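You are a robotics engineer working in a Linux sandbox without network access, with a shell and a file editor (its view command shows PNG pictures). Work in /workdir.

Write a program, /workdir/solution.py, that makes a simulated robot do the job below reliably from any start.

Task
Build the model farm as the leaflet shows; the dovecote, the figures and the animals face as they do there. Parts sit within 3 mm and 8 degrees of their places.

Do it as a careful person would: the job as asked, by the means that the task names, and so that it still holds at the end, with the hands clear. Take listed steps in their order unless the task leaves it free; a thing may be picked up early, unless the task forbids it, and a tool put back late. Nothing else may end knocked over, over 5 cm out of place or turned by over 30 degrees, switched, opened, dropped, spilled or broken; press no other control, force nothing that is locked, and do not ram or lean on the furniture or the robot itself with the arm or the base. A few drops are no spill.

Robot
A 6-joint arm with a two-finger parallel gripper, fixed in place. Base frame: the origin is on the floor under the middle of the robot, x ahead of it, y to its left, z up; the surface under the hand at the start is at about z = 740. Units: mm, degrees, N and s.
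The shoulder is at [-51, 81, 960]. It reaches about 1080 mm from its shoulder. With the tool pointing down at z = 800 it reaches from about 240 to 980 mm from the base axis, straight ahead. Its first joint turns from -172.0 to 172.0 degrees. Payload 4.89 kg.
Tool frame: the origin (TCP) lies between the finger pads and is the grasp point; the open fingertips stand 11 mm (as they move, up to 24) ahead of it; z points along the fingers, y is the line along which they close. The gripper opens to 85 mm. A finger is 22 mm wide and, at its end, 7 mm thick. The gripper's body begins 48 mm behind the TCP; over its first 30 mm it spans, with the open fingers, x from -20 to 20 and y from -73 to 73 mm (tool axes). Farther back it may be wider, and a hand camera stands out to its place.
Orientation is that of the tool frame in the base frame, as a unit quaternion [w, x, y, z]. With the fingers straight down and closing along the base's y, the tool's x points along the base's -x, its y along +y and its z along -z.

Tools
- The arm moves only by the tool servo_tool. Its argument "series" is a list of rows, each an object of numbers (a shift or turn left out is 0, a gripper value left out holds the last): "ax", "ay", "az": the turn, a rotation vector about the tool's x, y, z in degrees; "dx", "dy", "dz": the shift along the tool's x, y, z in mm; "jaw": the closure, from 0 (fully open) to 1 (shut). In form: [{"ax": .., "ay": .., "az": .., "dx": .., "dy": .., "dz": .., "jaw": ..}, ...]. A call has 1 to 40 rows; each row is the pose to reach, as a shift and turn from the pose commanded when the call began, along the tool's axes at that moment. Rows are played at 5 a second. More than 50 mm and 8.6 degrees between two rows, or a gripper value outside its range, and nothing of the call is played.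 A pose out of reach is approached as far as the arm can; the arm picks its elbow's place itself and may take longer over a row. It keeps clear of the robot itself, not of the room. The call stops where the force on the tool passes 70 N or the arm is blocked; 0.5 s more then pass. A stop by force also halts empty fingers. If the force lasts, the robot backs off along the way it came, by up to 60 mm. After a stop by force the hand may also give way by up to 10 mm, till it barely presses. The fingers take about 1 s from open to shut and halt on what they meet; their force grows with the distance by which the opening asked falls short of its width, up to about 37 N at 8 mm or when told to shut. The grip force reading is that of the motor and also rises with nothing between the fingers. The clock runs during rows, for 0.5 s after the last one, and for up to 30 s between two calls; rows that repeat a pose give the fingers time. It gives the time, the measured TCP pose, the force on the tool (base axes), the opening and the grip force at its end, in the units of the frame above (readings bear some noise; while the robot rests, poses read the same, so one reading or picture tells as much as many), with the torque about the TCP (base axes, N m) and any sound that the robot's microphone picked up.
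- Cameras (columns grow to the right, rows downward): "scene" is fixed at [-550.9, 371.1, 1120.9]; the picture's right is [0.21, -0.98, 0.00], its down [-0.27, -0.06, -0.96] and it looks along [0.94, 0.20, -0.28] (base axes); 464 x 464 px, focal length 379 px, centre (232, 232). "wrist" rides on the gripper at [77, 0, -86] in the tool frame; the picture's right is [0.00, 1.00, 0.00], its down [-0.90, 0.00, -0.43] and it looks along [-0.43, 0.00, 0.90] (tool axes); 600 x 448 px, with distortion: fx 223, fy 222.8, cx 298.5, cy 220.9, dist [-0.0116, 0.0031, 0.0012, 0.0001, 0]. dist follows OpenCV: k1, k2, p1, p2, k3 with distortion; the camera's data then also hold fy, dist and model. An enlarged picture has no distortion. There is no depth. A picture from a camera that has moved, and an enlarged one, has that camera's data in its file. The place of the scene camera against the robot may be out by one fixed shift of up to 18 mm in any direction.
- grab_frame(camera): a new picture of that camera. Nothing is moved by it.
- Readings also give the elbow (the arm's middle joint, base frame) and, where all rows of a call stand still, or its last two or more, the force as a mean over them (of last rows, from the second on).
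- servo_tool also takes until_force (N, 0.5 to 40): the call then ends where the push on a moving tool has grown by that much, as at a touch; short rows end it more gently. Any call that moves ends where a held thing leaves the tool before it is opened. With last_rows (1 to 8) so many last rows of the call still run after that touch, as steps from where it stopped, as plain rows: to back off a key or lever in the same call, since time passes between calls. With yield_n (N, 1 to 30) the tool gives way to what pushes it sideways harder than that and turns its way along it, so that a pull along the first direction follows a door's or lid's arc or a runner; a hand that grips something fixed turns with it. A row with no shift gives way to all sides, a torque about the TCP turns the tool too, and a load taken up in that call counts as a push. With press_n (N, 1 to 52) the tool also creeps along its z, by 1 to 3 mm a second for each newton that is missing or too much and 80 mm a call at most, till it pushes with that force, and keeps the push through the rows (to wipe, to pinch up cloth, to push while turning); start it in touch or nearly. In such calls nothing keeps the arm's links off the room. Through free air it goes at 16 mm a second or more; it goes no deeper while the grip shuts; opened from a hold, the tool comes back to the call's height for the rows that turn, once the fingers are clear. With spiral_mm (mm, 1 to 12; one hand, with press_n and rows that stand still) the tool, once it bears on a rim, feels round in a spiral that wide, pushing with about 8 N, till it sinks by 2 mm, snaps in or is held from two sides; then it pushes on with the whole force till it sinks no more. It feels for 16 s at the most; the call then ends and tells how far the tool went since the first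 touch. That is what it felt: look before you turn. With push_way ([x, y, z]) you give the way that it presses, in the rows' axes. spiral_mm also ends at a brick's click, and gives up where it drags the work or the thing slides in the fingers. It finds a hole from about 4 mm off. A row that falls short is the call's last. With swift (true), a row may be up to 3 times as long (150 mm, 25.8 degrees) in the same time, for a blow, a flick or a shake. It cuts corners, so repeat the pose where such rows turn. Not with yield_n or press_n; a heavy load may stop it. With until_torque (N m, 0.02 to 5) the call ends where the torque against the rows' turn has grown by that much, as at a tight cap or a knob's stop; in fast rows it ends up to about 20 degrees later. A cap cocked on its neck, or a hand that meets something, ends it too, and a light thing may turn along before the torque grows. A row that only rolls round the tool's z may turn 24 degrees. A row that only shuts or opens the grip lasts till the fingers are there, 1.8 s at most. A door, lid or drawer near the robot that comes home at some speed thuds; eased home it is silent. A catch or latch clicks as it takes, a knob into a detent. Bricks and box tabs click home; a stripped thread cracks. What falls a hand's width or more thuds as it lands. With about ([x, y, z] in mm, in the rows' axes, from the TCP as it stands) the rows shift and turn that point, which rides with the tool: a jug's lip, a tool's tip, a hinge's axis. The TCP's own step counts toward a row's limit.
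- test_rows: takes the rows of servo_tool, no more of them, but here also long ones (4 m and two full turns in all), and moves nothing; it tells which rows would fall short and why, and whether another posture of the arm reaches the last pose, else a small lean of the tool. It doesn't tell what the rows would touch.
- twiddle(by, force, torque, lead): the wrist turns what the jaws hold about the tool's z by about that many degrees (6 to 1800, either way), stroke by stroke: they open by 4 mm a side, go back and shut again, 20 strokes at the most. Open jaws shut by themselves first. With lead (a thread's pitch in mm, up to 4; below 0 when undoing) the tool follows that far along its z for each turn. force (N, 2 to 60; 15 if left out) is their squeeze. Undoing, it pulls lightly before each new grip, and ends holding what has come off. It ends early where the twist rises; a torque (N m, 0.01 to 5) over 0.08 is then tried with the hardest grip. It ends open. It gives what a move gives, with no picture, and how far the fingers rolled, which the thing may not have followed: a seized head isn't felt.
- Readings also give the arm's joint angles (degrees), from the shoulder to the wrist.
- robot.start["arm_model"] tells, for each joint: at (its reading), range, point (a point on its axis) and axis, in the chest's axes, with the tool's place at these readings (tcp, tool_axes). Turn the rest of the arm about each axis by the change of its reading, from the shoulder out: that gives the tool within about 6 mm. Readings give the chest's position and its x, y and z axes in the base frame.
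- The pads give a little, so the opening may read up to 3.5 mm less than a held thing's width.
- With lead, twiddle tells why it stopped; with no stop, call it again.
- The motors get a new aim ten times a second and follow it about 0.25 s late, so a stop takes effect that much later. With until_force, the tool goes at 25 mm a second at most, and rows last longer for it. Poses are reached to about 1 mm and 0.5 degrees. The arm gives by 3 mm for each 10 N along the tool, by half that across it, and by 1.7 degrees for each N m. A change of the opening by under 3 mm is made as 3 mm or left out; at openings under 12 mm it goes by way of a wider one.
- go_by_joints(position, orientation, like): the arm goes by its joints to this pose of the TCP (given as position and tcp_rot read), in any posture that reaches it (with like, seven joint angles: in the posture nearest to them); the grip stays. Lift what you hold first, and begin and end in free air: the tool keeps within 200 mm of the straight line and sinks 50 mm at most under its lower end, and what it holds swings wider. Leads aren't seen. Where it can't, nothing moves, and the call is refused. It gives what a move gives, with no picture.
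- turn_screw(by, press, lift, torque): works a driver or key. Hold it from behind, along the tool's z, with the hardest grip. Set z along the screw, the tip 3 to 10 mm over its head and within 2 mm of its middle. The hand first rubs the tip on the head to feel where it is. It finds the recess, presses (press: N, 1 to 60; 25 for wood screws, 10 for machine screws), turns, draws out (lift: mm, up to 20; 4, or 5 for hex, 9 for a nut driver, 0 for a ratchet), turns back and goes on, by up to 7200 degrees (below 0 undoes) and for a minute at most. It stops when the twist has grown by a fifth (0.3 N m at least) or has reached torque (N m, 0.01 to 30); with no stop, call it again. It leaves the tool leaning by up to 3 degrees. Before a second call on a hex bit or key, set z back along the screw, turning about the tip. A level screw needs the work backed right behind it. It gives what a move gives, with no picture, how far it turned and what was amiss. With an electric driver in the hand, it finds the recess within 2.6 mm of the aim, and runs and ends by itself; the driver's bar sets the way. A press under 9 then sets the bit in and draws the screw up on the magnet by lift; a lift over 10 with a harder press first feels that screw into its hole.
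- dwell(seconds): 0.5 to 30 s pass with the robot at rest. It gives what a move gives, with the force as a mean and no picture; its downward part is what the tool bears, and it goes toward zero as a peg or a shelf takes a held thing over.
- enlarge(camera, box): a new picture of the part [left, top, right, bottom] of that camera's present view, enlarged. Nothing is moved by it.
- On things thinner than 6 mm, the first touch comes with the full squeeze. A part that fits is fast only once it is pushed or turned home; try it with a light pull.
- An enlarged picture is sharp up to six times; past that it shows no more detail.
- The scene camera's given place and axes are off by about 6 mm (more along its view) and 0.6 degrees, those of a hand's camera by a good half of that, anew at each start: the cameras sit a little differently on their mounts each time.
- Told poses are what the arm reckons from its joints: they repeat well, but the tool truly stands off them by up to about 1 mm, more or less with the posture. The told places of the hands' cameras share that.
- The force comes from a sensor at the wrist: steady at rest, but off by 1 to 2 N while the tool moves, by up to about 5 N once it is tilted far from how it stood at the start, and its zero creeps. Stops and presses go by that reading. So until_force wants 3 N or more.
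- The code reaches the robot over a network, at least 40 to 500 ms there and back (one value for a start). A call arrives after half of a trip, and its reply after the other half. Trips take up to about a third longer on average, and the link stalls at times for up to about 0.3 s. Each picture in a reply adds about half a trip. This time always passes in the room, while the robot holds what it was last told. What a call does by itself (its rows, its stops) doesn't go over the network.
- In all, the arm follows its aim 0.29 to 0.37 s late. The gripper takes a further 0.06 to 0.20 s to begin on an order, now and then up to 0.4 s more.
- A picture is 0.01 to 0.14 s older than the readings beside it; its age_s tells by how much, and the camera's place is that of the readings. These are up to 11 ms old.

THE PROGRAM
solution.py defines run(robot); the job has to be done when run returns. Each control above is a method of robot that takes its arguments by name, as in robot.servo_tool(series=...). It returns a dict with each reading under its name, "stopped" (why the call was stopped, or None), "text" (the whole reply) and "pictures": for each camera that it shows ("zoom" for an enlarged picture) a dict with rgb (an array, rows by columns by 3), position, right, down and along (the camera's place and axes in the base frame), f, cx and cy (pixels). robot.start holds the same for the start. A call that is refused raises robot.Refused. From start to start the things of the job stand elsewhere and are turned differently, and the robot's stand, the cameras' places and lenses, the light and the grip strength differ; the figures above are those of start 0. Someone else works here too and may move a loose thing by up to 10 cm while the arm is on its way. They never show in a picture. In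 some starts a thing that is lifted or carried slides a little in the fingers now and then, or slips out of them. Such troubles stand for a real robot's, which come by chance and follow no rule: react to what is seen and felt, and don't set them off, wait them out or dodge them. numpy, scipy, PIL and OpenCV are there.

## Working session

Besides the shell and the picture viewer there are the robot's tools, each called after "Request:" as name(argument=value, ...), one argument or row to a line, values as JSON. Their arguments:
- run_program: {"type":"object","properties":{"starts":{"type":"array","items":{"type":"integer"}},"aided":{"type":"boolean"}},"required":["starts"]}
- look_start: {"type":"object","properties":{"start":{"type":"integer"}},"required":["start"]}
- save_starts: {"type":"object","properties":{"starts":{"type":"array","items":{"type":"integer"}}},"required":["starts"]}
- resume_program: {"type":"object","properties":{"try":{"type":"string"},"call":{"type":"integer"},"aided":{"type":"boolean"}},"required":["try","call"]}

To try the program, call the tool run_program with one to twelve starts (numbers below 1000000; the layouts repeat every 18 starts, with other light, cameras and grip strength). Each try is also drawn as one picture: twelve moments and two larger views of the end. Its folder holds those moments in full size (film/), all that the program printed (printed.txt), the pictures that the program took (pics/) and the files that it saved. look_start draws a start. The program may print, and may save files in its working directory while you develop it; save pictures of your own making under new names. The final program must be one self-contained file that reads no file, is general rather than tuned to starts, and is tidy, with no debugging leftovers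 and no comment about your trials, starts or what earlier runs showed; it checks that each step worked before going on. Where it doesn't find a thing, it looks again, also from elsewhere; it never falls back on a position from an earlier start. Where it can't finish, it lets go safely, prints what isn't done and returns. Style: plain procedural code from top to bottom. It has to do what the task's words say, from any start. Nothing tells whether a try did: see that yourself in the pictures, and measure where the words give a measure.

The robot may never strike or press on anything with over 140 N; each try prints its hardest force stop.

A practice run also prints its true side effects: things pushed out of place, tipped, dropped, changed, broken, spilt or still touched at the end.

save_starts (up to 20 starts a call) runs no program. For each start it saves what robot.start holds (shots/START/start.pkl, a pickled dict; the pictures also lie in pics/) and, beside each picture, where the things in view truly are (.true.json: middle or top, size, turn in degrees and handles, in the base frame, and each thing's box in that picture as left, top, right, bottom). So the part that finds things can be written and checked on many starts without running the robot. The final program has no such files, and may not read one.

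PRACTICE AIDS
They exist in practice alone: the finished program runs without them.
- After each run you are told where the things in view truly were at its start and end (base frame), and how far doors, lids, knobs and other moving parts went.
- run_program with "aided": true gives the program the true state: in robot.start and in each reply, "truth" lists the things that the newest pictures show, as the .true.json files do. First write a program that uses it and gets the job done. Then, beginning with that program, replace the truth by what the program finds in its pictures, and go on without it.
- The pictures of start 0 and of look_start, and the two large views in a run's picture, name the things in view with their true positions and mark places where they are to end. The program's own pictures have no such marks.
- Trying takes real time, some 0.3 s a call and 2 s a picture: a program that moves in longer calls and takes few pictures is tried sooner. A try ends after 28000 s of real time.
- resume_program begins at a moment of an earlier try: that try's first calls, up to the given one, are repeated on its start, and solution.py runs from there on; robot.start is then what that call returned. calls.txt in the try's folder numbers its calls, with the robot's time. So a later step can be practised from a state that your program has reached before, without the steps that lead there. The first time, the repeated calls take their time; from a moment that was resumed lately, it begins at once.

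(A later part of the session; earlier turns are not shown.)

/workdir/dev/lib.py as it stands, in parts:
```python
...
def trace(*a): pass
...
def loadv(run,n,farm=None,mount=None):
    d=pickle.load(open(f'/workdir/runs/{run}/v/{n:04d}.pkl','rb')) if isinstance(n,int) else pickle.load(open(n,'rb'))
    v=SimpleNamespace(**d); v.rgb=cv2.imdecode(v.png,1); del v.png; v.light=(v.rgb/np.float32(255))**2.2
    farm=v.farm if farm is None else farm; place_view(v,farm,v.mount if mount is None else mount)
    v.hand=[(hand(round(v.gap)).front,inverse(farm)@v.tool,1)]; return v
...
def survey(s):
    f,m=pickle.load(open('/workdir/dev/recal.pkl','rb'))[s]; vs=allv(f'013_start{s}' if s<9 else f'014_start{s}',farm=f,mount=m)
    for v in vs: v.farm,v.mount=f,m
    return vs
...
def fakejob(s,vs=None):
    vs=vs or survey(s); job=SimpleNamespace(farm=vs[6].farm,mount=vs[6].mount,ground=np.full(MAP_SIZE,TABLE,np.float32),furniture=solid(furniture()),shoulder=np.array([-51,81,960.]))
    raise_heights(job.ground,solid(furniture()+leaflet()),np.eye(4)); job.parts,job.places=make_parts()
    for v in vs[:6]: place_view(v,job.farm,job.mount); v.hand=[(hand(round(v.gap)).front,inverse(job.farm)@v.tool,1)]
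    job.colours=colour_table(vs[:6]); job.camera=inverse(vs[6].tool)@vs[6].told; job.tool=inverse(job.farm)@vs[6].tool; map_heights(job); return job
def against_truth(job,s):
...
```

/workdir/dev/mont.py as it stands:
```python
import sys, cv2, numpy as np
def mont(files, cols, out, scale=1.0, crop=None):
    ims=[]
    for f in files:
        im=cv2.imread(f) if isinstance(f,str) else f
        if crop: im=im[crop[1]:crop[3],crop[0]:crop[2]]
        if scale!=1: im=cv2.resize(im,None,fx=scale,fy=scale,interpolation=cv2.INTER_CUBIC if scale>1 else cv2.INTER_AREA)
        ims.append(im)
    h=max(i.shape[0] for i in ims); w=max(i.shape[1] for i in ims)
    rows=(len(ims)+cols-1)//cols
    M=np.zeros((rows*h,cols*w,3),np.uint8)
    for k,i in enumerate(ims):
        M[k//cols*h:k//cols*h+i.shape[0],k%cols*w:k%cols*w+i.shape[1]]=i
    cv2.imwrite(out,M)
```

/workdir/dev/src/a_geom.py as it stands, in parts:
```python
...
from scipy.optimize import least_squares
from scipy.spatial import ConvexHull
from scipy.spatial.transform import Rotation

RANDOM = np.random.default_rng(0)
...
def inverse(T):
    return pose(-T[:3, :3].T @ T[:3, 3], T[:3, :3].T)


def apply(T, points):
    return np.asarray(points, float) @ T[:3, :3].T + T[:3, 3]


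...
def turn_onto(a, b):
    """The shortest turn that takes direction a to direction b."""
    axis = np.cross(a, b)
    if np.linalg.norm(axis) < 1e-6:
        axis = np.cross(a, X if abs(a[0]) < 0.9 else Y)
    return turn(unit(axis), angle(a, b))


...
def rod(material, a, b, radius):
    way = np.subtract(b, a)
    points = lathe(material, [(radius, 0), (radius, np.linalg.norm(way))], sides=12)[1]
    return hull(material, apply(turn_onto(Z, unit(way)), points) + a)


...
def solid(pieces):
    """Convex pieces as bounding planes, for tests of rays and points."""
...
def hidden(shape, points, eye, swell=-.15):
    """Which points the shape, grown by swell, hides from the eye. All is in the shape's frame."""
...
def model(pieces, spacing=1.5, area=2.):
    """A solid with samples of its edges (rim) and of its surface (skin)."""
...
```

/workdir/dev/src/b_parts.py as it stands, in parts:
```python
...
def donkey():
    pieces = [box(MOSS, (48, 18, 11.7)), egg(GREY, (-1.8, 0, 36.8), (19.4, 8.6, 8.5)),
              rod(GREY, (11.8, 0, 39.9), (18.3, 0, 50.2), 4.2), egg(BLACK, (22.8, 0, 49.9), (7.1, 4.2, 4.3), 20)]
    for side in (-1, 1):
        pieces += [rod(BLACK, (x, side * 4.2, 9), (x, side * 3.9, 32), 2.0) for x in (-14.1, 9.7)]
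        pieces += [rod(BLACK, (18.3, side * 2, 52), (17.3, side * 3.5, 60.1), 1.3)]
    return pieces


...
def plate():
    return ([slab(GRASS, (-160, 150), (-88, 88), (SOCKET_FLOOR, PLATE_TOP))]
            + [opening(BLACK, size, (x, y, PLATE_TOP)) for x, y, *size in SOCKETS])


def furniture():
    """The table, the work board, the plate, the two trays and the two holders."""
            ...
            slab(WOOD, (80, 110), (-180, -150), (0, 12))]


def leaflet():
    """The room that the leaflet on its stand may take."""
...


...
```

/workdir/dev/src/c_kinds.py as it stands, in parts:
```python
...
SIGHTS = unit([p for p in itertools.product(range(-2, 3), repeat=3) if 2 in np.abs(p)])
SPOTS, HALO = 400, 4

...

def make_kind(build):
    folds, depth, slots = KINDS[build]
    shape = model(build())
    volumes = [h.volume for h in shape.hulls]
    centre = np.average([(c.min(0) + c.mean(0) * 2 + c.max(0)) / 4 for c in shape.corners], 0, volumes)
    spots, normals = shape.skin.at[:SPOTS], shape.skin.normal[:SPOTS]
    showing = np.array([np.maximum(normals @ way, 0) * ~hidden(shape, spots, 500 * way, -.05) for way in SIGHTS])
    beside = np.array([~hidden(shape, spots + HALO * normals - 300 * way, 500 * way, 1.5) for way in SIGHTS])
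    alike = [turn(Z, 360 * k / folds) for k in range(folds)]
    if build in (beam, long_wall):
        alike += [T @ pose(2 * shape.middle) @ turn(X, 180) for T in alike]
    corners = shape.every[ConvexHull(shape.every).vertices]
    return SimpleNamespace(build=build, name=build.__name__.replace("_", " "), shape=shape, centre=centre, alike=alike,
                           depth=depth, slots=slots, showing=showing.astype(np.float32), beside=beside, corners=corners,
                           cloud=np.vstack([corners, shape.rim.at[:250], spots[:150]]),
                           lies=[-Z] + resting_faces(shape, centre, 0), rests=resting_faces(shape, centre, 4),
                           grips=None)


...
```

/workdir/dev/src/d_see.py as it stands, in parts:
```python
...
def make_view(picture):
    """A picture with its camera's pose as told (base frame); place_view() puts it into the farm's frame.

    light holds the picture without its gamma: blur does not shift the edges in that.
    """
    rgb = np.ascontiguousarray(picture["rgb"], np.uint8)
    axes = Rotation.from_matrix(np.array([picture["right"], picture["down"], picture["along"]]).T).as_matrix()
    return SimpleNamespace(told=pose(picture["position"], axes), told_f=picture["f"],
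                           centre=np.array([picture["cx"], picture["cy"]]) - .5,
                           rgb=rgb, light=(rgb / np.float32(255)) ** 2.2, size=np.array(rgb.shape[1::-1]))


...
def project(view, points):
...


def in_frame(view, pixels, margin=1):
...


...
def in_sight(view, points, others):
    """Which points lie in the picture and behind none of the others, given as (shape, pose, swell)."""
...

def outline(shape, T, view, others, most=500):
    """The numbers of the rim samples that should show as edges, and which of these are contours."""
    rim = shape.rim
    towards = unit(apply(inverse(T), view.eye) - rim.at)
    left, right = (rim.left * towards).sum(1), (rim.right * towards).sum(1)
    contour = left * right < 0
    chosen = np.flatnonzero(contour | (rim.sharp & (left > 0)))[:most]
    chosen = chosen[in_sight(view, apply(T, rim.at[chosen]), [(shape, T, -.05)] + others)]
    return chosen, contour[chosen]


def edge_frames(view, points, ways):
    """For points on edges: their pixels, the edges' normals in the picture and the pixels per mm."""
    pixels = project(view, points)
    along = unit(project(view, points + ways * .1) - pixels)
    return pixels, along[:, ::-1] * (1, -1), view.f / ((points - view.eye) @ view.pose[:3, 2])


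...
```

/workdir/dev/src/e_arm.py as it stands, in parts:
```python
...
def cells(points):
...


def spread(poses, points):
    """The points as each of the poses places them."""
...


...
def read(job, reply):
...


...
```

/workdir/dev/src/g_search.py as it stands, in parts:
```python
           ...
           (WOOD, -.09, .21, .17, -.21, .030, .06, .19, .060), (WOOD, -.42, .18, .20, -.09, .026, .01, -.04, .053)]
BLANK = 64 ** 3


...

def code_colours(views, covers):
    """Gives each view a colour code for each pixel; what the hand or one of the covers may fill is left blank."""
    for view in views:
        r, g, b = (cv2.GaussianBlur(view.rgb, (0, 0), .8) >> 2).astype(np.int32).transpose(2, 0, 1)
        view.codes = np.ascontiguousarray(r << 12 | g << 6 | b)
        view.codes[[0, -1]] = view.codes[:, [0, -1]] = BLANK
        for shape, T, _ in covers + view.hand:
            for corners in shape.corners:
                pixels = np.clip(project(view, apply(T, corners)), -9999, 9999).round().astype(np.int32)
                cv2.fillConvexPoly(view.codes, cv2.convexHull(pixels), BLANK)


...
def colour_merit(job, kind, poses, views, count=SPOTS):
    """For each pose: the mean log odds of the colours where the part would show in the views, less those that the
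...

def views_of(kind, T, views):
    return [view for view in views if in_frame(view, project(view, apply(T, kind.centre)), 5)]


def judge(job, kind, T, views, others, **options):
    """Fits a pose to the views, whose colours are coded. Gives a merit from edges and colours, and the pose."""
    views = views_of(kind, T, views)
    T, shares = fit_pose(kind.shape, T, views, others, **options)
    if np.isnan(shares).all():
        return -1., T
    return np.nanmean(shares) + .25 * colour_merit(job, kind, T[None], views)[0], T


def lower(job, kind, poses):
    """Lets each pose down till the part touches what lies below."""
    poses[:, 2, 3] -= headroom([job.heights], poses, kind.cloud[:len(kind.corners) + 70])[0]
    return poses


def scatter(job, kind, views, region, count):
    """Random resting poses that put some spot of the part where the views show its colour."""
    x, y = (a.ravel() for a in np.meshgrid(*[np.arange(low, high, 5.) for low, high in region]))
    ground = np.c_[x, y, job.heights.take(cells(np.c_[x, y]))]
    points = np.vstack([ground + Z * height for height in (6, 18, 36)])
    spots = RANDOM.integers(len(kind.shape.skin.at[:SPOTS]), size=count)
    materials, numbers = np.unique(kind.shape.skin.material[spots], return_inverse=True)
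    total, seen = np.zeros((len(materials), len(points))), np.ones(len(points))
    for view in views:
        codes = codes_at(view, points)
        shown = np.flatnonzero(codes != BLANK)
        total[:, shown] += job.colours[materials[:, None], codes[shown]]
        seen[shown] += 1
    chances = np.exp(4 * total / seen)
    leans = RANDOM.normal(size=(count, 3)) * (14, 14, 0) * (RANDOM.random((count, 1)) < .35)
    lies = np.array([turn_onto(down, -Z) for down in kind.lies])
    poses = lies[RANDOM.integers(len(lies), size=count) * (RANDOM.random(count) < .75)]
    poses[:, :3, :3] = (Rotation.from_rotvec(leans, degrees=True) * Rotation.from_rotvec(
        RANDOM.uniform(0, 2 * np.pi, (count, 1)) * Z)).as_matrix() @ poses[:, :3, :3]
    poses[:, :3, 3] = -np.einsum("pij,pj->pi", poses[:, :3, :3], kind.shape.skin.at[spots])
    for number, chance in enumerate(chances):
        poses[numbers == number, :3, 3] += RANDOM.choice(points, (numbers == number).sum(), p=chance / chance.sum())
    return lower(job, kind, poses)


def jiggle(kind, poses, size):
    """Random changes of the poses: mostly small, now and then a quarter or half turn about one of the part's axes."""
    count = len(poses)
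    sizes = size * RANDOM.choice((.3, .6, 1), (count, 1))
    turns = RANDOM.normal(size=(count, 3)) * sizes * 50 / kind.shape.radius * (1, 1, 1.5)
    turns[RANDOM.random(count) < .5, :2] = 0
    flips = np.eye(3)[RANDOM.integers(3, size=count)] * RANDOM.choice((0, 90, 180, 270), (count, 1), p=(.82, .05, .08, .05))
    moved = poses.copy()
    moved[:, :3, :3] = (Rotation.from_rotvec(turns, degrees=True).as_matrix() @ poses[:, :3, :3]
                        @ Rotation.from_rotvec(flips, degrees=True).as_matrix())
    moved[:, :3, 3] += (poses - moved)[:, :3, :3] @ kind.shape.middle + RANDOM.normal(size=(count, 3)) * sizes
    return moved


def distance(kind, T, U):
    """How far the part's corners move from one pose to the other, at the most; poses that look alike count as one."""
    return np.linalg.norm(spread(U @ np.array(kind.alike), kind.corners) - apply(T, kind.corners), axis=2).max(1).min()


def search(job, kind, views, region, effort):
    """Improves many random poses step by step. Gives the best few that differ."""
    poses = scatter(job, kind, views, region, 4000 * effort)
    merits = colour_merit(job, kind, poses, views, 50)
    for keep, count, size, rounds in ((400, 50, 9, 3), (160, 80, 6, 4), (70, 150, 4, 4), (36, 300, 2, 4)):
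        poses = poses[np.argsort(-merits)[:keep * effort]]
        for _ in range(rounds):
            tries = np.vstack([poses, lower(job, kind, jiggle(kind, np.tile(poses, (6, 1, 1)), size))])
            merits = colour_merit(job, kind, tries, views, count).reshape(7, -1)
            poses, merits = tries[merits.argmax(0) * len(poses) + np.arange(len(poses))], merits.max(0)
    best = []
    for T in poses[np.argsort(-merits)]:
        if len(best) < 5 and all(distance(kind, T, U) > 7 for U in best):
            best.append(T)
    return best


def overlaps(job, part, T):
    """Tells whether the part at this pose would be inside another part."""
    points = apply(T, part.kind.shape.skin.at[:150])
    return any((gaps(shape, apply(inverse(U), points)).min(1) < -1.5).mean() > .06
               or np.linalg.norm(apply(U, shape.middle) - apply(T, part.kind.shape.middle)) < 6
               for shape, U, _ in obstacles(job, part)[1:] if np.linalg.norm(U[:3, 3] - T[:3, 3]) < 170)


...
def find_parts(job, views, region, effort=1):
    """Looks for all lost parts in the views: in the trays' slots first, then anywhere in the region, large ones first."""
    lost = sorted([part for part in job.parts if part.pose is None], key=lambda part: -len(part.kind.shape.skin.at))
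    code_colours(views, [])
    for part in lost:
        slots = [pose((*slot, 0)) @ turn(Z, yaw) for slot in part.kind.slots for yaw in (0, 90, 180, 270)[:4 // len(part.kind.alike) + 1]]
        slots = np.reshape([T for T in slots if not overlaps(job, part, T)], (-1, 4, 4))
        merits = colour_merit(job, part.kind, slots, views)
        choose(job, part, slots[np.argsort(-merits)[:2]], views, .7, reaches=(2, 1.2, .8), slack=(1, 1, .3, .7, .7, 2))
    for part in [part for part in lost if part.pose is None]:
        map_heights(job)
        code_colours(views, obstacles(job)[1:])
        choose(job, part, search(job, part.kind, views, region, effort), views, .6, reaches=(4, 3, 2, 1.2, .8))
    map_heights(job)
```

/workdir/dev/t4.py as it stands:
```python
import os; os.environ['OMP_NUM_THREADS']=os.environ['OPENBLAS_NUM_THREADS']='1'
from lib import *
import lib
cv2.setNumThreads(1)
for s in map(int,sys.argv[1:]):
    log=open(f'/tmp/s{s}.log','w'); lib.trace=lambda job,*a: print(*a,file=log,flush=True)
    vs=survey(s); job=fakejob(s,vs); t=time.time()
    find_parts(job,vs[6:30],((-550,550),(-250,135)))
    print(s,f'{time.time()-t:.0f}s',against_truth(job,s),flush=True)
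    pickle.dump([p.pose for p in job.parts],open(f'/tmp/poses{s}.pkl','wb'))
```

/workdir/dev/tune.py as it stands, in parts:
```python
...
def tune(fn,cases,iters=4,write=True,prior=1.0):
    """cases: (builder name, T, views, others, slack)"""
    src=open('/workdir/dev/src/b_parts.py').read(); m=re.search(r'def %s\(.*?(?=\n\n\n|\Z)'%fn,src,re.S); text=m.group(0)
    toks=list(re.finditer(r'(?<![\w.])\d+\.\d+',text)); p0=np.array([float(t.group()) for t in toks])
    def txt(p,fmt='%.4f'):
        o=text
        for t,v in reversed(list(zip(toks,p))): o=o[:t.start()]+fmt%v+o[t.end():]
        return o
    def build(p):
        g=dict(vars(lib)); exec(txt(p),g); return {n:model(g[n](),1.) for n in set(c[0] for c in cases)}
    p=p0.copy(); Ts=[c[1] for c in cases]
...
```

```bash
cd /workdir/dev; cat > t2.py <<'E'
from lib import *
rows=[]
for s,c,mats,half in ((5,(200,-150,25),(STONE,RECESS),55),(0,(-81,-220,3),(WALNUT,BLACK),85),(1,(399,-218,10),(TILE,BLACK),45),(14,(-341,-239,0),(GREY,MOSS),45),(3,(-74,-230,0),(WALNUT,BLACK),85)):
    vs=survey(s); job=fakejob(s,vs); V=[v for v in vs[6:30] if in_frame(v,project(v,np.array(c,float)),30)][:5]; code_colours(V,[]); row=[]
    for v in V:
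        p=project(v,np.array(c,float)); h=int(half*1.15); crop=lambda im:cv2.resize(cv2.getRectSubPix(im,(2*h,2*h),tuple(map(float,p))),(160,160))
        L=np.dstack([np.clip(job.colours[m][v.codes]*63+128,0,255) for m in (mats[1],mats[0],mats[0])]).astype(np.uint8)
        row+=[crop(v.rgb[...,::-1].copy()),crop(L)]
    rows+=row+[np.zeros((160,160,3),np.uint8)]*(10-len(row))
mont(rows,10,'m1.png')
E
python t2.py
```

```text
(no output)
```

View /workdir/dev/m1.png

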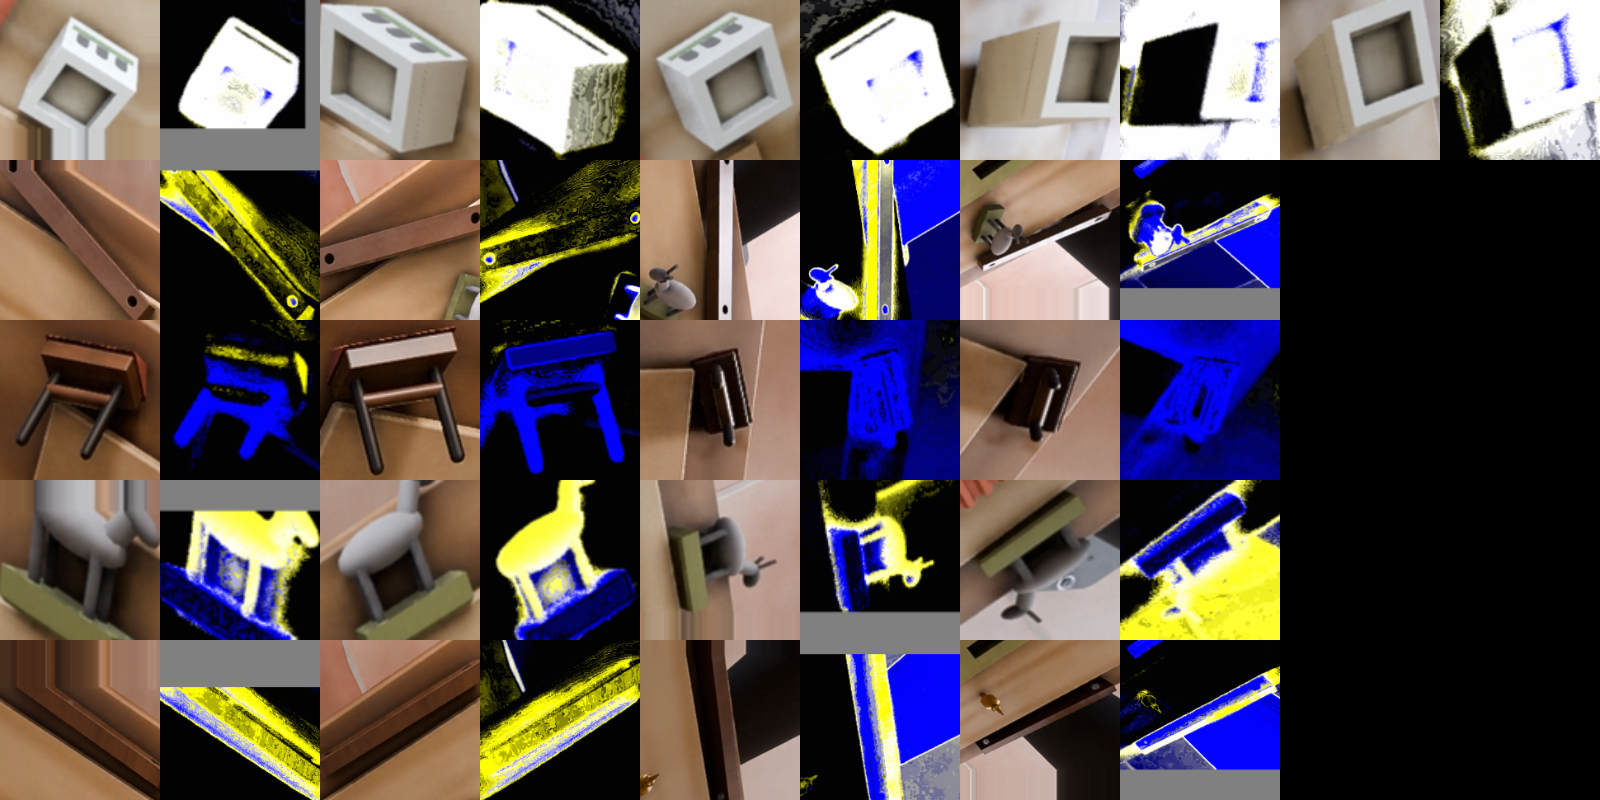

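```bash
cd /workdir/dev; python - <<'E'
s=open('src/c_kinds.py').read()
s=s.replace("SPOTS, HALO = 400, 4","SPOTS = 200")
a=s.index("    beside = np.array"); b=s.index("    alike = [turn")
s=s[:a]+'''    lines = np.array([np.resize(edges_seen(shape, 500 * way), SPOTS) for way in SIGHTS])
'''+s[b:]
s=s.replace("beside=beside","lines=lines")
s=s.replace('''def make_kind(build):''','''def edges_seen(shape, eye):
    chosen = facing_edges(shape, eye)[0][:2 * SPOTS]
    return chosen[~hidden(shape, shape.rim.at[chosen], eye, -.05)]


def make_kind(build):''')
open('src/c_kinds.py','w').write(s)

s=open('src/d_see.py').read()
a=s.index("def outline("); b=s.index("def edge_frames")
s=s[:a]+'''def facing_edges(shape, eye):
    """The numbers of the rim samples that make an edge for this eye, and which of all samples are contours."""
    rim = shape.rim
    left, right = (rim.left * (eye - rim.at)).sum(1), (rim.right * (eye - rim.at)).sum(1)
    return np.flatnonzero((left * right < 0) | (rim.sharp & (left > 0))), left * right < 0


def outline(shape, T, view, others, most=500):
    """The numbers of the rim samples that should show as edges, and which of these are contours."""
    chosen, contour = facing_edges(shape, apply(inverse(T), view.eye))
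    chosen = chosen[:most][in_sight(view, apply(T, shape.rim.at[chosen[:most]]), [(shape, T, -.05)] + others)]
    return chosen, contour[chosen]


'''+s[b:]
open('src/d_see.py','w').write(s)

s=open('src/g_search.py').read()
a=s.index("def code_colours"); b=s.index("def views_of")
s=s[:a]+'''def edge_maps(rgb):
    """For eight directions: each pixel's distance from a crisp edge that runs that way. Also the edges' density."""
    logs = np.log(rgb + np.float32(25))
    fine, coarse = ([cv2.Sobel(cv2.GaussianBlur(logs, (0, 0), blur), -1, 1 - k, k) / 8 for k in (0, 1)] for blur in (1.1, 3))
    crisp = (np.hypot(*fine) - np.hypot(*coarse)).max(2) > .005
    edges = crisp & (cv2.Canny(*[(g * 1000).astype(np.int16) for g in fine], 9, 18, L2gradient=True) > 0)
    across = np.arctan2((2 * fine[0] * fine[1]).sum(2), (fine[0] ** 2 - fine[1] ** 2).sum(2))
    maps = [cv2.distanceTransform((~edges | (np.cos(across - k * np.pi / 4) > -.75)).astype(np.uint8), cv2.DIST_L2, 3)
            for k in range(8)]
    return np.minimum(np.array(maps) * 4, 255).astype(np.uint8), cv2.GaussianBlur(edges.astype(np.float32), (0, 0), 7)


def prepare(views, covers):
    """Gives each view its edge maps and a colour code for each pixel; what the hand or a cover may fill is blank."""
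    for view in views:
        if view.edges is None:
            view.edges, view.density = edge_maps(view.rgb)
        r, g, b = (cv2.GaussianBlur(view.rgb, (0, 0), .8) >> 2).astype(np.int32).transpose(2, 0, 1)
        view.codes = np.ascontiguousarray(r << 12 | g << 6 | b)
        view.codes[[0, -1]] = view.codes[:, [0, -1]] = BLANK
        for shape, T, _ in covers + view.hand:
            for corners in shape.corners:
                pixels = np.clip(project(view, apply(T, corners)), -9999, 9999).round().astype(np.int32)
                cv2.fillConvexPoly(view.codes, cv2.convexHull(pixels), BLANK)
                cv2.polylines(view.codes, [cv2.convexHull(pixels)], True, BLANK, 4)


def pixel_numbers(view, pixels):
    pixels = np.clip(pixels + .5, 0, view.size - 1).astype(np.int32)
    return pixels[..., 1] * view.size[0] + pixels[..., 0]


def likeness(job, kind, poses, views, count=SPOTS, reach=2.):
    """For each pose: the mean log odds of the colours where the part would show in the prepared views, and the share
    of its edges that have an edge within reach."""
    skin, rim = kind.shape.skin, kind.shape.rim
    middles = spread(poses, kind.centre[None])[:, 0]
    totals, weights = np.zeros((2, len(poses))), np.full((2, len(poses)), .03 * count)
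    for view in views:
        near = np.flatnonzero(in_frame(view, project(view, middles)))
        sights = (np.einsum("pji,pj->pi", poses[near, :3, :3], view.eye - middles[near]) @ SIGHTS.T).argmax(1)
        points = spread(poses[near], skin.at[:count])
        weight = kind.showing[sights, :count] * (points[..., 2] > job.ground.take(cells(points)) - 1)
        codes = view.codes.take(pixel_numbers(view, project(view, points)))
        totals[0, near] += (weight * job.colours[skin.material[:count], codes]).sum(1)
        weights[0, near] += weight.sum(1)
        lines = kind.lines[sights, :count]
        pixels = project(view, spread(poses[near], rim.at[lines]))
        along = project(view, spread(poses[near], (rim.at + rim.way)[lines])) - pixels
        numbers = pixel_numbers(view, pixels)
        ways = np.rint(np.arctan2(along[..., 1], along[..., 0]) * 8 / np.pi).astype(np.int32) % 8
        scale = view.f / np.linalg.norm(middles[near] - view.eye, axis=1, keepdims=True)
        misses = view.edges.take(ways * view.codes.size + numbers) / (4 * reach * scale)
        weight = np.where(view.codes.take(numbers) == BLANK, 0, 1)
        totals[1, near] += (weight / (1 + misses ** 2)).sum(1)
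        weights[1, near] += .25 * count + .75 * weight.sum(1)
    return totals / weights


'''+s[b:]
s=s.replace("colour_merit(job, kind, T[None], views)[0], T","likeness(job, kind, T[None], views)[0, 0], T").replace("code_colours(","prepare(")
a=s.index("def scatter"); b=s.index("def jiggle")
s=s[:a]+'''def tumble(kind, count):
    """Random ways in which the part may lie, some of them leaning."""
    leans = RANDOM.normal(size=(count, 3)) * (14, 14, 0) * (RANDOM.random((count, 1)) < .35)
    yaws = RANDOM.uniform(0, 360, (count, 1)) * Z
    poses = np.array([turn_onto(down, -Z) for down in kind.lies])
    poses = poses[RANDOM.integers(len(poses), size=count) * (RANDOM.random(count) < .8)]
    poses[:, :3, :3] = (Rotation.from_rotvec(leans, degrees=True) * Rotation.from_rotvec(yaws, degrees=True)).as_matrix() @ poses[:, :3, :3]
    return poses


def scatter(job, kind, views, region, count):
    """Random resting poses that put some spot of the part where the views show edges and its colour."""
    x, y = (a.ravel() for a in np.meshgrid(*[np.arange(low, high, 5.) for low, high in region]))
    ground = np.c_[x, y, job.heights.take(cells(np.c_[x, y]))]
    points = np.vstack([ground + Z * height for height in (6, 18, 36)])
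    spots = RANDOM.integers(SPOTS, size=count)
    materials, numbers = np.unique(kind.shape.skin.material[spots], return_inverse=True)
    total, seen = np.zeros((len(materials), len(points))), np.ones(len(points))
    for view in views:
        pixels = pixel_numbers(view, project(view, points))
        shown = np.flatnonzero(view.codes.take(pixels) != BLANK)
        total[:, shown] += (job.colours[materials[:, None], view.codes.take(pixels[shown])]
                            + 20 * np.minimum(view.density.take(pixels[shown]), .1) - 1)
        seen[shown] += 1
    poses = tumble(kind, count)
    poses[:, :3, 3] = -np.einsum("pij,pj->pi", poses[:, :3, :3], kind.shape.skin.at[spots])
    for number, chance in enumerate(np.exp(2.5 * (total + 1) / seen) * (seen > 1)):
        poses[numbers == number, :3, 3] += RANDOM.choice(points, (numbers == number).sum(), p=chance / chance.sum())
    return lower(job, kind, poses)


'''+s[b:]
a=s.index("def jiggle"); b=s.index("def distance")
s=s[:a]+'''def jiggle(kind, poses, size):
    """Random changes of the poses: mostly small, now and then a quarter or half turn or a wholly new way to lie."""
    count = len(poses)
    sizes = size * RANDOM.choice((.3, .6, 1), (count, 1))
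    turns = RANDOM.normal(size=(count, 3)) * sizes * 50 / np.maximum(np.ptp(kind.corners, axis=0)[[[1, 0, 0], [2, 2, 1]]].max(0) / 2, 12)
    turns = np.einsum("pij,pj->pi", poses[:, :3, :3], turns)
    turns[RANDOM.random(count) < .5, :2] = 0
    flips = np.eye(3)[RANDOM.integers(3, size=count)] * RANDOM.choice((0, 90, 180, 270), (count, 1), p=(.85, .04, .07, .04))
    moved = poses.copy()
    moved[:, :3, :3] = (Rotation.from_rotvec(turns, degrees=True).as_matrix() @ poses[:, :3, :3]
                        @ Rotation.from_rotvec(flips, degrees=True).as_matrix())
    fresh = RANDOM.random(count) < size / 30
    moved[fresh, :3, :3] = tumble(kind, fresh.sum())[:, :3, :3]
    moved[:, :3, 3] += (poses - moved)[:, :3, :3] @ kind.shape.middle + RANDOM.normal(size=(count, 3)) * sizes
    return moved


'''+s[b:]
a=s.index("def search"); b=s.index("def overlaps")
s=s[:a]+'''def search(job, kind, views, region, effort):
    """Improves many random poses step by step; no place may take up more than a part of them. Gives the best few."""
    poses = scatter(job, kind, views, region, 6000 * effort)
    merits = WEIGHTS @ likeness(job, kind, poses, views, 30, 5)
    for keep, count, size, rounds in ((360, 30, 8, 3), (150, 45, 5, 4), (70, 80, 3, 5), (36, 150, 1.6, 5)):
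        poses = poses[np.argsort(-merits)[:3000]]
        middles = spread(poses, kind.shape.middle[None])[:, 0]
        rivals = np.tril(cdist(middles, middles) < 35, -1).sum(1)
        poses = poses[rivals < keep * effort / 4][:keep * effort]
        for _ in range(rounds):
            tries = np.vstack([poses, lower(job, kind, jiggle(kind, np.tile(poses, (6, 1, 1)), size))])
            merits = (WEIGHTS @ likeness(job, kind, tries, views, count, .8 + size * .4)).reshape(7, -1)
            poses, merits = tries[merits.argmax(0) * len(poses) + np.arange(len(poses))], merits.max(0)
    best = []
    for T in poses[np.argsort(-merits)]:
        if len(best) < 5 and all(distance(kind, T, U) > 6 for U in best):
            best.append(T)
    trace(job, "search", kind.name, likeness(job, kind, np.array(best), views, 200, 1.4).T.round(2).tolist())  # DEV
    return best


'''+s[b:]
s=s.replace("merits = colour_merit(job, part.kind, slots, views)","merits = WEIGHTS @ likeness(job, part.kind, slots, views)")
s=s.replace("BLANK = 64 ** 3","BLANK = 64 ** 3\nWEIGHTS = np.array([.2, 1])  # of colours and edges")
open('src/g_search.py','w').write(s)
s=open('src/a_geom.py').read().replace("from scipy.spatial import ConvexHull\n","from scipy.spatial import ConvexHull\nfrom scipy.spatial.distance import cdist\n"); open('src/a_geom.py','w').write(s)
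s=open('src/d_see.py').read().replace("size=np.array(rgb.shape[1::-1]))","edges=None, size=np.array(rgb.shape[1::-1]))"); open('src/d_see.py','w').write(s)
s=open('lib.py').read().replace("del v.png;","del v.png; v.edges=None;"); open('lib.py','w').write(s)
s=open('src/b_parts.py').read().replace("pieces += [rod(BLACK, (x, side * 4.2, 9)","pieces += [rod(GREY, (x, side * 4.2, 9)"); open('src/b_parts.py','w').write(s)
E
cat > t2.py <<'E'
from lib import *
ims=[]
for s,i in ((7,6),(7,10),(10,9),(0,10)):
    v=survey(s)[i]; prepare([v],[]); im=v.rgb[...,::-1].copy(); im[v.edges.min(0)==0]=(0,255,0); ims.append(im)
mont(ims,2,'m1.png',1.3)
E
python t2.py; python t4.py 0 1 2 3 5 > /tmp/a & python t4.py 7 11 14 16 9 > /tmp/b; wait; cat /tmp/a /tmp/b
```

```text
0 18s ['beam d356.3 dt11 dy16']
1 17s ['beam d0.6 dt4 dy0', 'canopy d399.5 dt34 dy0']
2 16s ['beam d522.1 dt6 dy22']
3 18s ['beam d563.8 dt7 dy0']
5 19s ['beam d0.9 dt3 dy0']
7 17s ['beam d0.1 dt3 dy0']
11 20s ['short_wall d2.4 dt1 dy1']
14 18s ['donkey MISSING', 'donkey None']
16 18s []
9 19s ['beam d1.4 dt11 dy0', 'barn_roof d3.5 dt2 dy1']
```

View /workdir/dev/m1.png

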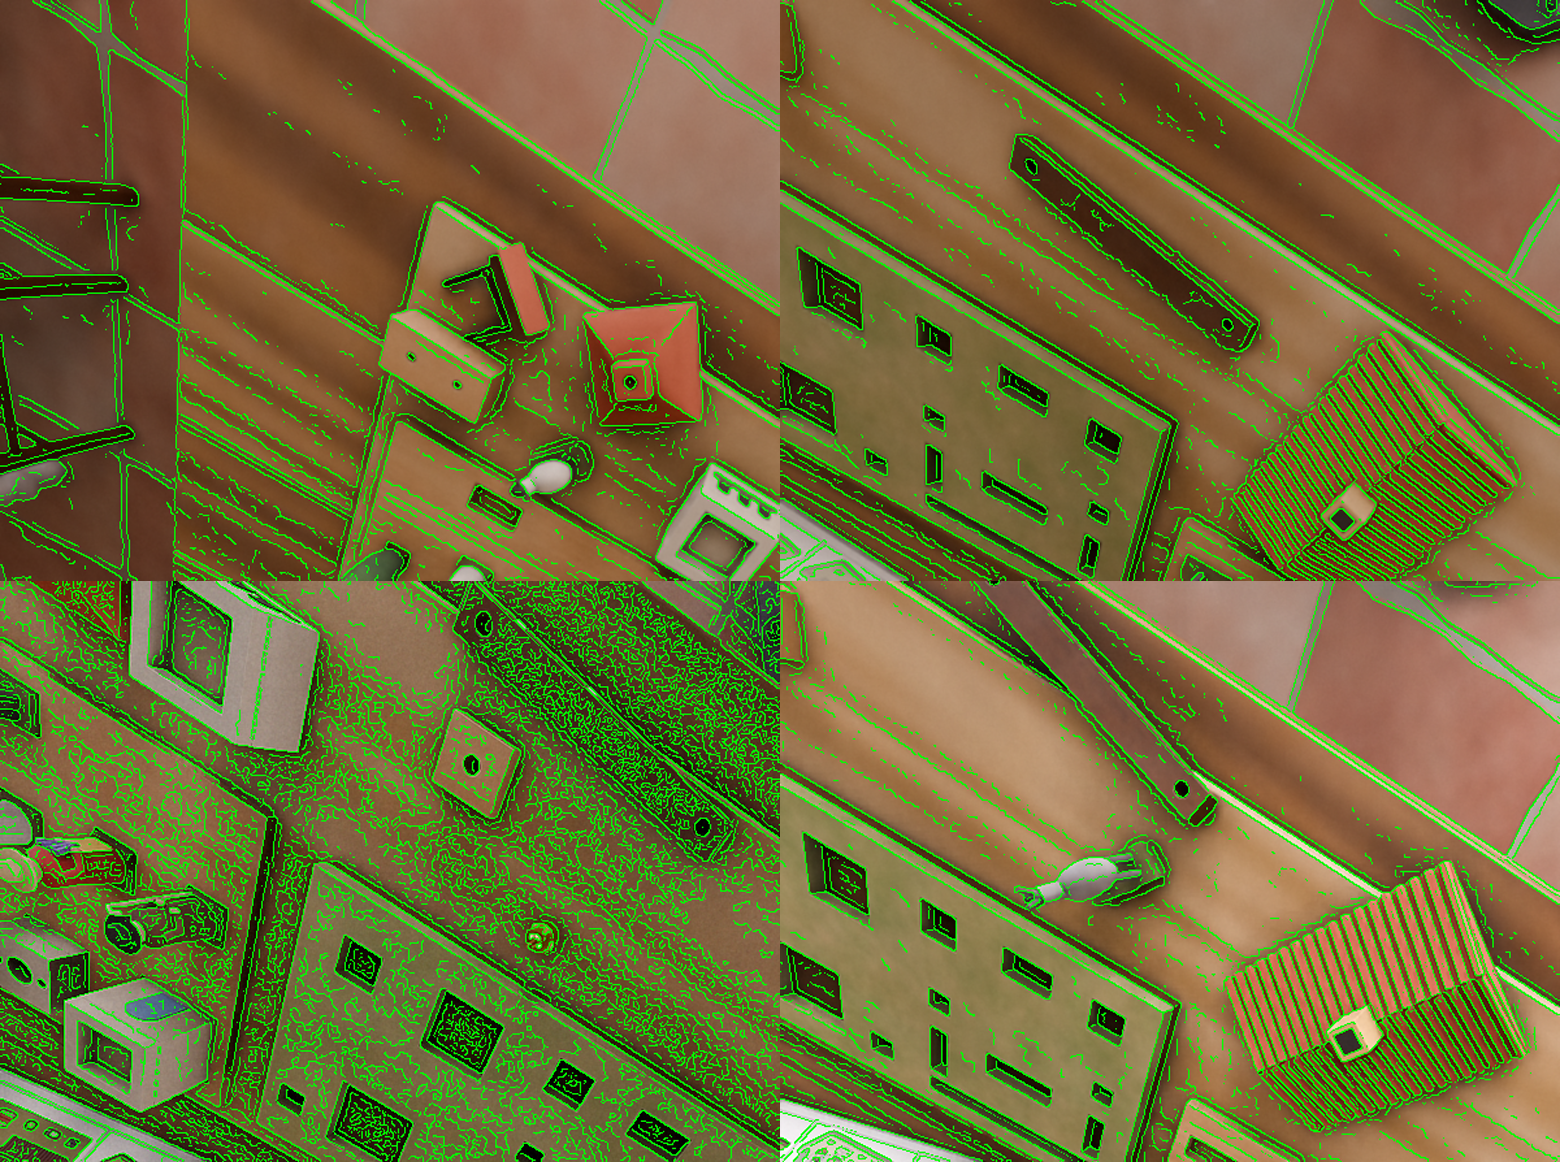

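```bash
cd /workdir/dev; python - <<'E'
s=open('src/g_search.py').read()
a=s.index("def edge_maps"); b=s.index("def pixel_numbers")
s=s[:a]+'''def stroke(direction, half):
    """A small picture of a line through its middle."""
    x, y = np.meshgrid(*[np.arange(-half, half + 1)] * 2)
    across, along = y * np.cos(direction) - x * np.sin(direction), x * np.cos(direction) + y * np.sin(direction)
    return (np.maximum(1 - np.abs(across), 0) * (np.abs(along) <= half + .3)).astype(np.float32)


def edge_maps(rgb):
    """For eight directions: each pixel's distance from a crisp edge that runs that way. Also the edges' density."""
    logs = np.log(rgb + np.float32(45))
    crisp = cv2.GaussianBlur(logs, (0, 0), 1.1) - cv2.GaussianBlur(logs, (0, 0), 3.5)
    dx, dy = cv2.Sobel(crisp, -1, 1, 0) / 8, cv2.Sobel(crisp, -1, 0, 1) / 8
    ways = np.arange(8, dtype=np.float32) * np.pi / 8
    slopes = np.array([np.linalg.norm(cv2.filter2D(dy * np.cos(a) - dx * np.sin(a), -1, stroke(a, 4) / stroke(a, 4).sum()), axis=2)
                       for a in ways])
    least = np.maximum(.75 * slopes.max(0), max(.011, 4 * np.median(slopes[:, ::5, ::5])))
    edges = [(slope > least) & (slope >= cv2.dilate(slope, np.uint8(stroke(a + np.pi / 2, 1) > .4)))
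             & (slope > .5 * cv2.dilate(slope, np.uint8(stroke(a + np.pi / 2, 6) > .4))) for a, slope in zip(ways, slopes)]
    maps = np.array([cv2.distanceTransform(np.uint8(~edge), cv2.DIST_L2, 3) for edge in edges])
    return np.minimum(maps * 4, 255).astype(np.uint8), cv2.GaussianBlur(np.float32(np.any(edges, 0)), (0, 0), 7)


def prepare(job, views, covers):
    """Gives each view its edge maps and a colour code for each pixel. The furniture's edges are left blank, and so is
    what the hand or one of the covers may fill."""
    for view in views:
        if view.edges is None:
            view.edges, view.density = edge_maps(view.rgb)
        r, g, b = (cv2.GaussianBlur(view.rgb, (0, 0), .8) >> 2).astype(np.int32).transpose(2, 0, 1)
        view.codes = np.ascontiguousarray(r << 12 | g << 6 | b)
        blank = np.zeros(r.shape, np.uint8)
        blank.put(pixel_numbers(view, project(view, job.seams)), 1)
        for shape, T, _ in covers + view.hand:
            for corners in shape.corners:
                pixels = np.clip(project(view, apply(T, corners)), -9999, 9999).round().astype(np.int32)
                cv2.fillConvexPoly(blank, cv2.convexHull(pixels), 1)
        view.codes[cv2.dilate(blank, np.ones((5, 5), np.uint8)) > 0] = BLANK
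        view.codes[[0, -1]] = view.codes[:, [0, -1]] = BLANK


'''+s[b:]
s=s.replace("prepare(views,","prepare(job, views,")
open('src/g_search.py','w').write(s)
s=open('lib.py').read().replace("job.colours=colour_table","rim=model(furniture()+plate()[1:],1.5,1e5).rim.at; job.seams=rim[(rim[:,2]>-13)&(rim[:,1]<200)]; job.colours=colour_table"); open('lib.py','w').write(s)
E
cat > t2.py <<'E'
from lib import *
ims=[]
for s,i in ((7,6),(7,10),(10,9),(0,10)):
    vs=survey(s); job=fakejob(s,vs); v=vs[i]; t=time.time(); prepare(job,[v],[]); print(time.time()-t); im=v.rgb[...,::-1].copy(); im[v.edges.min(0)==0]=(0,255,0); im[v.codes==BLANK]//=2; ims.append(im)
mont(ims,2,'m1.png',1.3)
E
python t2.py; python t4.py 0 1 2 3 5 > /tmp/a & python t4.py 7 11 14 16 9 > /tmp/b; wait; cat /tmp/a /tmp/b
```

```text
0.08807492256164551
0.08515548706054688
0.08945059776306152
0.09521842002868652
0 27s ['beam d550.9 dt69 dy86']
1 24s ['beam d0.6 dt4 dy0', 'barn_roof d657.8 dt176 dy67', 'canopy d617.3 dt107 dy0']
2 20s ['beam d518.3 dt67 dy17']
3 26s ['beam d539.2 dt2 dy0']
5 20s ['beam d0.9 dt3 dy0']
7 30s ['beam d0.1 dt3 dy0']
11 25s ['short_wall d2.4 dt1 dy1']
14 22s []
16 20s ['barn_roof d4.4 dt3 dy0']
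9 22s []
```

View /workdir/dev/m1.png

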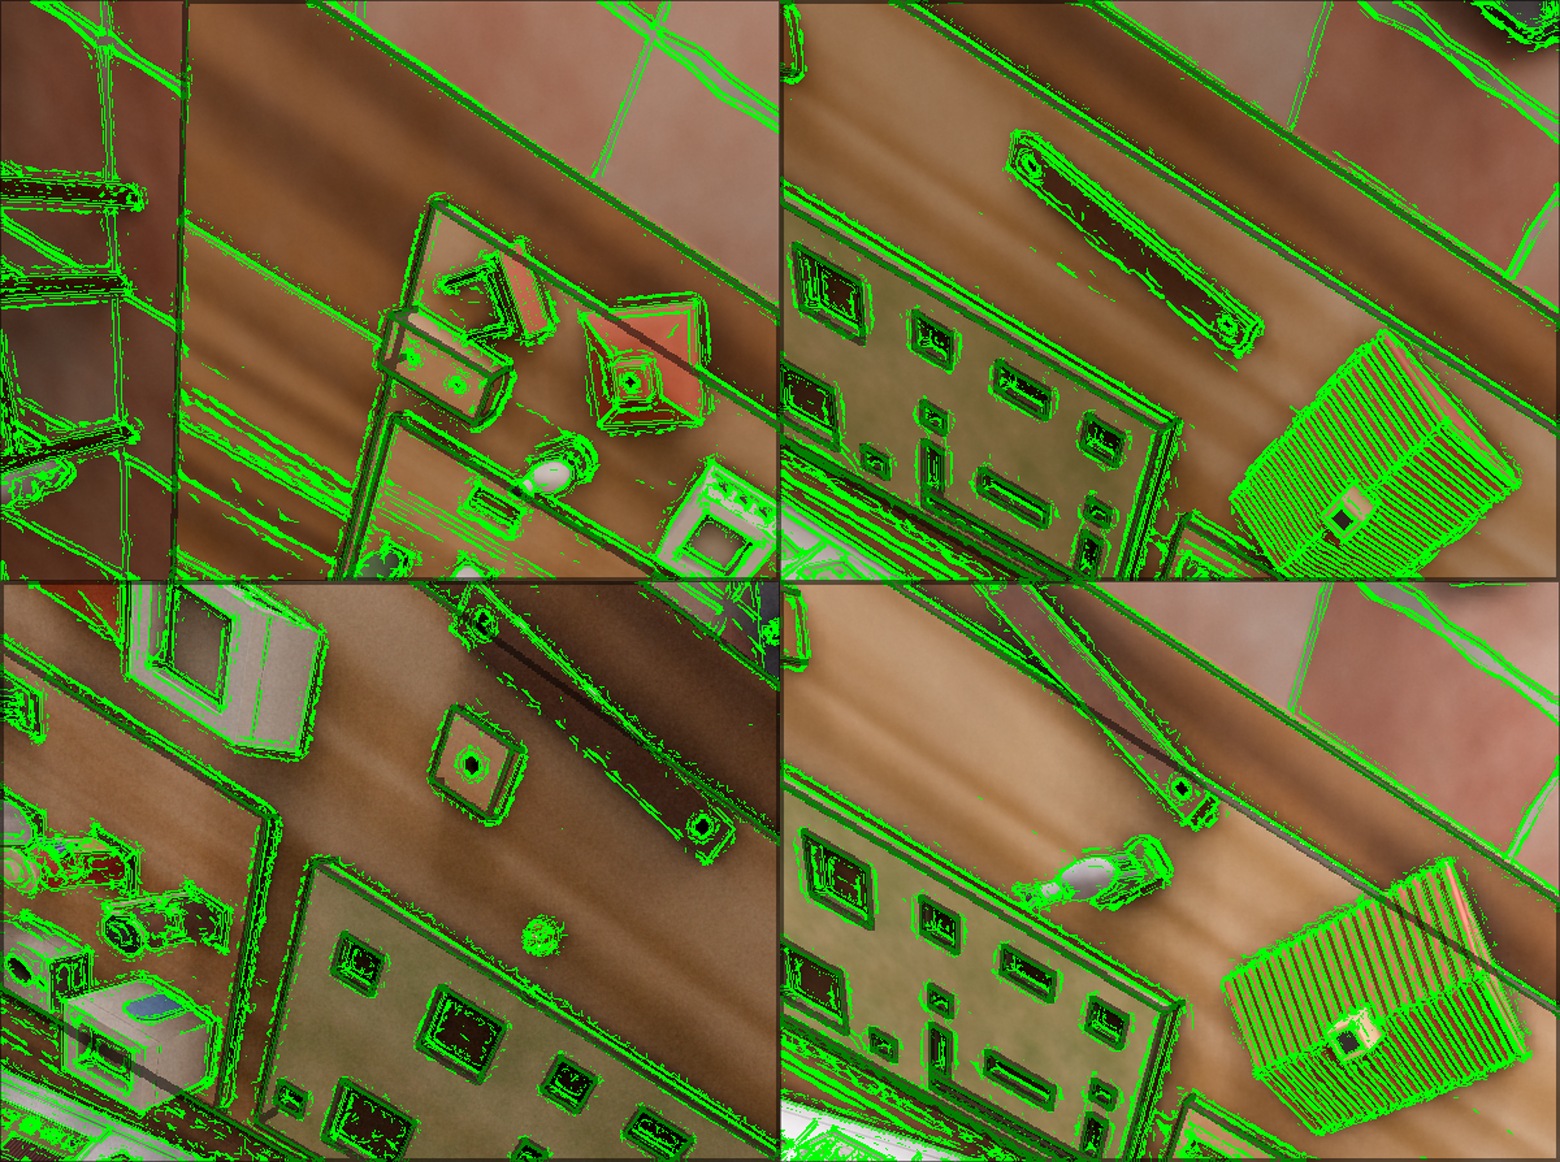

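```bash
cd /workdir/dev; python - <<'E'
s=open('src/g_search.py').read()
a=s.index("    crisp = cv2.GaussianBlur"); b=s.index("    maps = np.array([cv2.dist")
s=s[:a]+'''    ways = np.arange(8, dtype=np.float32) * np.pi / 8
    slopes = []
    for blur in (1.1, 3.5):
        dx, dy = (cv2.Sobel(cv2.GaussianBlur(logs, (0, 0), blur), -1, 1 - k, k) / 8 for k in (0, 1))
        across = [cv2.filter2D(dy * np.cos(a) - dx * np.sin(a), -1, stroke(a, 3) / stroke(a, 3).sum()) for a in ways]
        slopes.append(np.sqrt([cv2.transform(slope ** 2, np.ones((1, 3))) for slope in across]))
    fine, coarse = slopes
    crisp = (fine - coarse > max(.007, 4 * np.percentile(fine[:, ::5, ::5], 25))) & (fine > .85 * fine.max(0))
    edges = crisp & [slope >= cv2.dilate(slope, np.uint8(stroke(a + np.pi / 2, 2) > .4)) for a, slope in zip(ways, fine)]
'''+s[b:]
s=s.replace("for shape, T, _ in covers + view.hand:","for shape, T, _ in covers + view.hand + [(job.leaflet, np.eye(4), 0)]:")
s=s.replace('''    poses[:, 2, 3] -= headroom''','''    poses[:, 2, 3] -= headroom''')
open('src/g_search.py','w').write(s)
s=open('lib.py').read().replace("job.seams=","job.leaflet=solid(leaflet()); job.seams="); open('lib.py','w').write(s)
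E
python t2.py; python t4.py 0 1 2 3 5 > /tmp/a & python t4.py 7 11 14 16 9 > /tmp/b; wait; cat /tmp/a /tmp/b; grep -h -A1 "search beam" /tmp/s[0-3].log
```

```text
0.12092995643615723
0.07892704010009766
0.06645941734313965
0.08531045913696289
0 21s []
1 18s ['beam d0.6 dt4 dy0', 'barn_roof d2.6 dt2 dy0']
2 19s []
3 19s []
5 19s ['beam d0.9 dt3 dy0']
7 21s ['beam d0.1 dt4 dy0']
11 21s ['short_wall d2.4 dt1 dy1']
14 22s []
16 17s []
9 20s []
search beam [[0.16, 0.68], [0.16, 0.54], [0.38, 0.42], [0.01, 0.51], [-0.06, 0.49]]
choose beam 0.92 [ -81. -217.   -3.] t20 y164; 0.92 [ -81. -217.   -3.] t20 y164; 0.64 [-186.  136.   -1.] t62 y0; 0.59 [ -81. -219.   10.] t162 y-13; 0.51 [138. 116.  11.] t113 y180;
--
search beam [[0.94, 0.78], [1.07, 0.66], [1.26, 0.62], [1.02, 0.66], [1.2, 0.6]]
choose beam 1.15 [ -42. -208.   -0.] t4 y-3; 1.15 [ -42. -208.   -0.] t4 y-3; 1.04 [ -42. -209.    4.] t6 y-4; 0.95 [ -43. -204.   18.] t120 y176; 0.90 [ -42. -206.    1.] t14 y-3;
--
search beam [[0.44, 0.66], [0.58, 0.48], [0.49, 0.49], [0.52, 0.47], [0.4, 0.46]]
choose beam 1.01 [ -40. -214.   -1.] t22 y-165; 1.00 [ -40. -214.   -1.] t22 y-165; 0.83 [ -40. -219.   10.] t162 y15; 0.64 [359. 180. 156.] t93 y-66; 0.59 [ -42. -213.    8.] t126 y15;
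--
search beam [[0.44, 0.62], [0.52, 0.56], [0.7, 0.5], [0.59, 0.48], [0.53, 0.47]]
choose beam 0.97 [ -74. -236.   -3.] t88 y-2; 0.71 [ -74. -233.    3.] t169 y-2; 0.68 [ -78. -233.    4.] t167 y-2; 0.57 [ -74. -233.    4.] t166 y-3; 0.56 [ -72. -232.    6.] t126 y-1;
```

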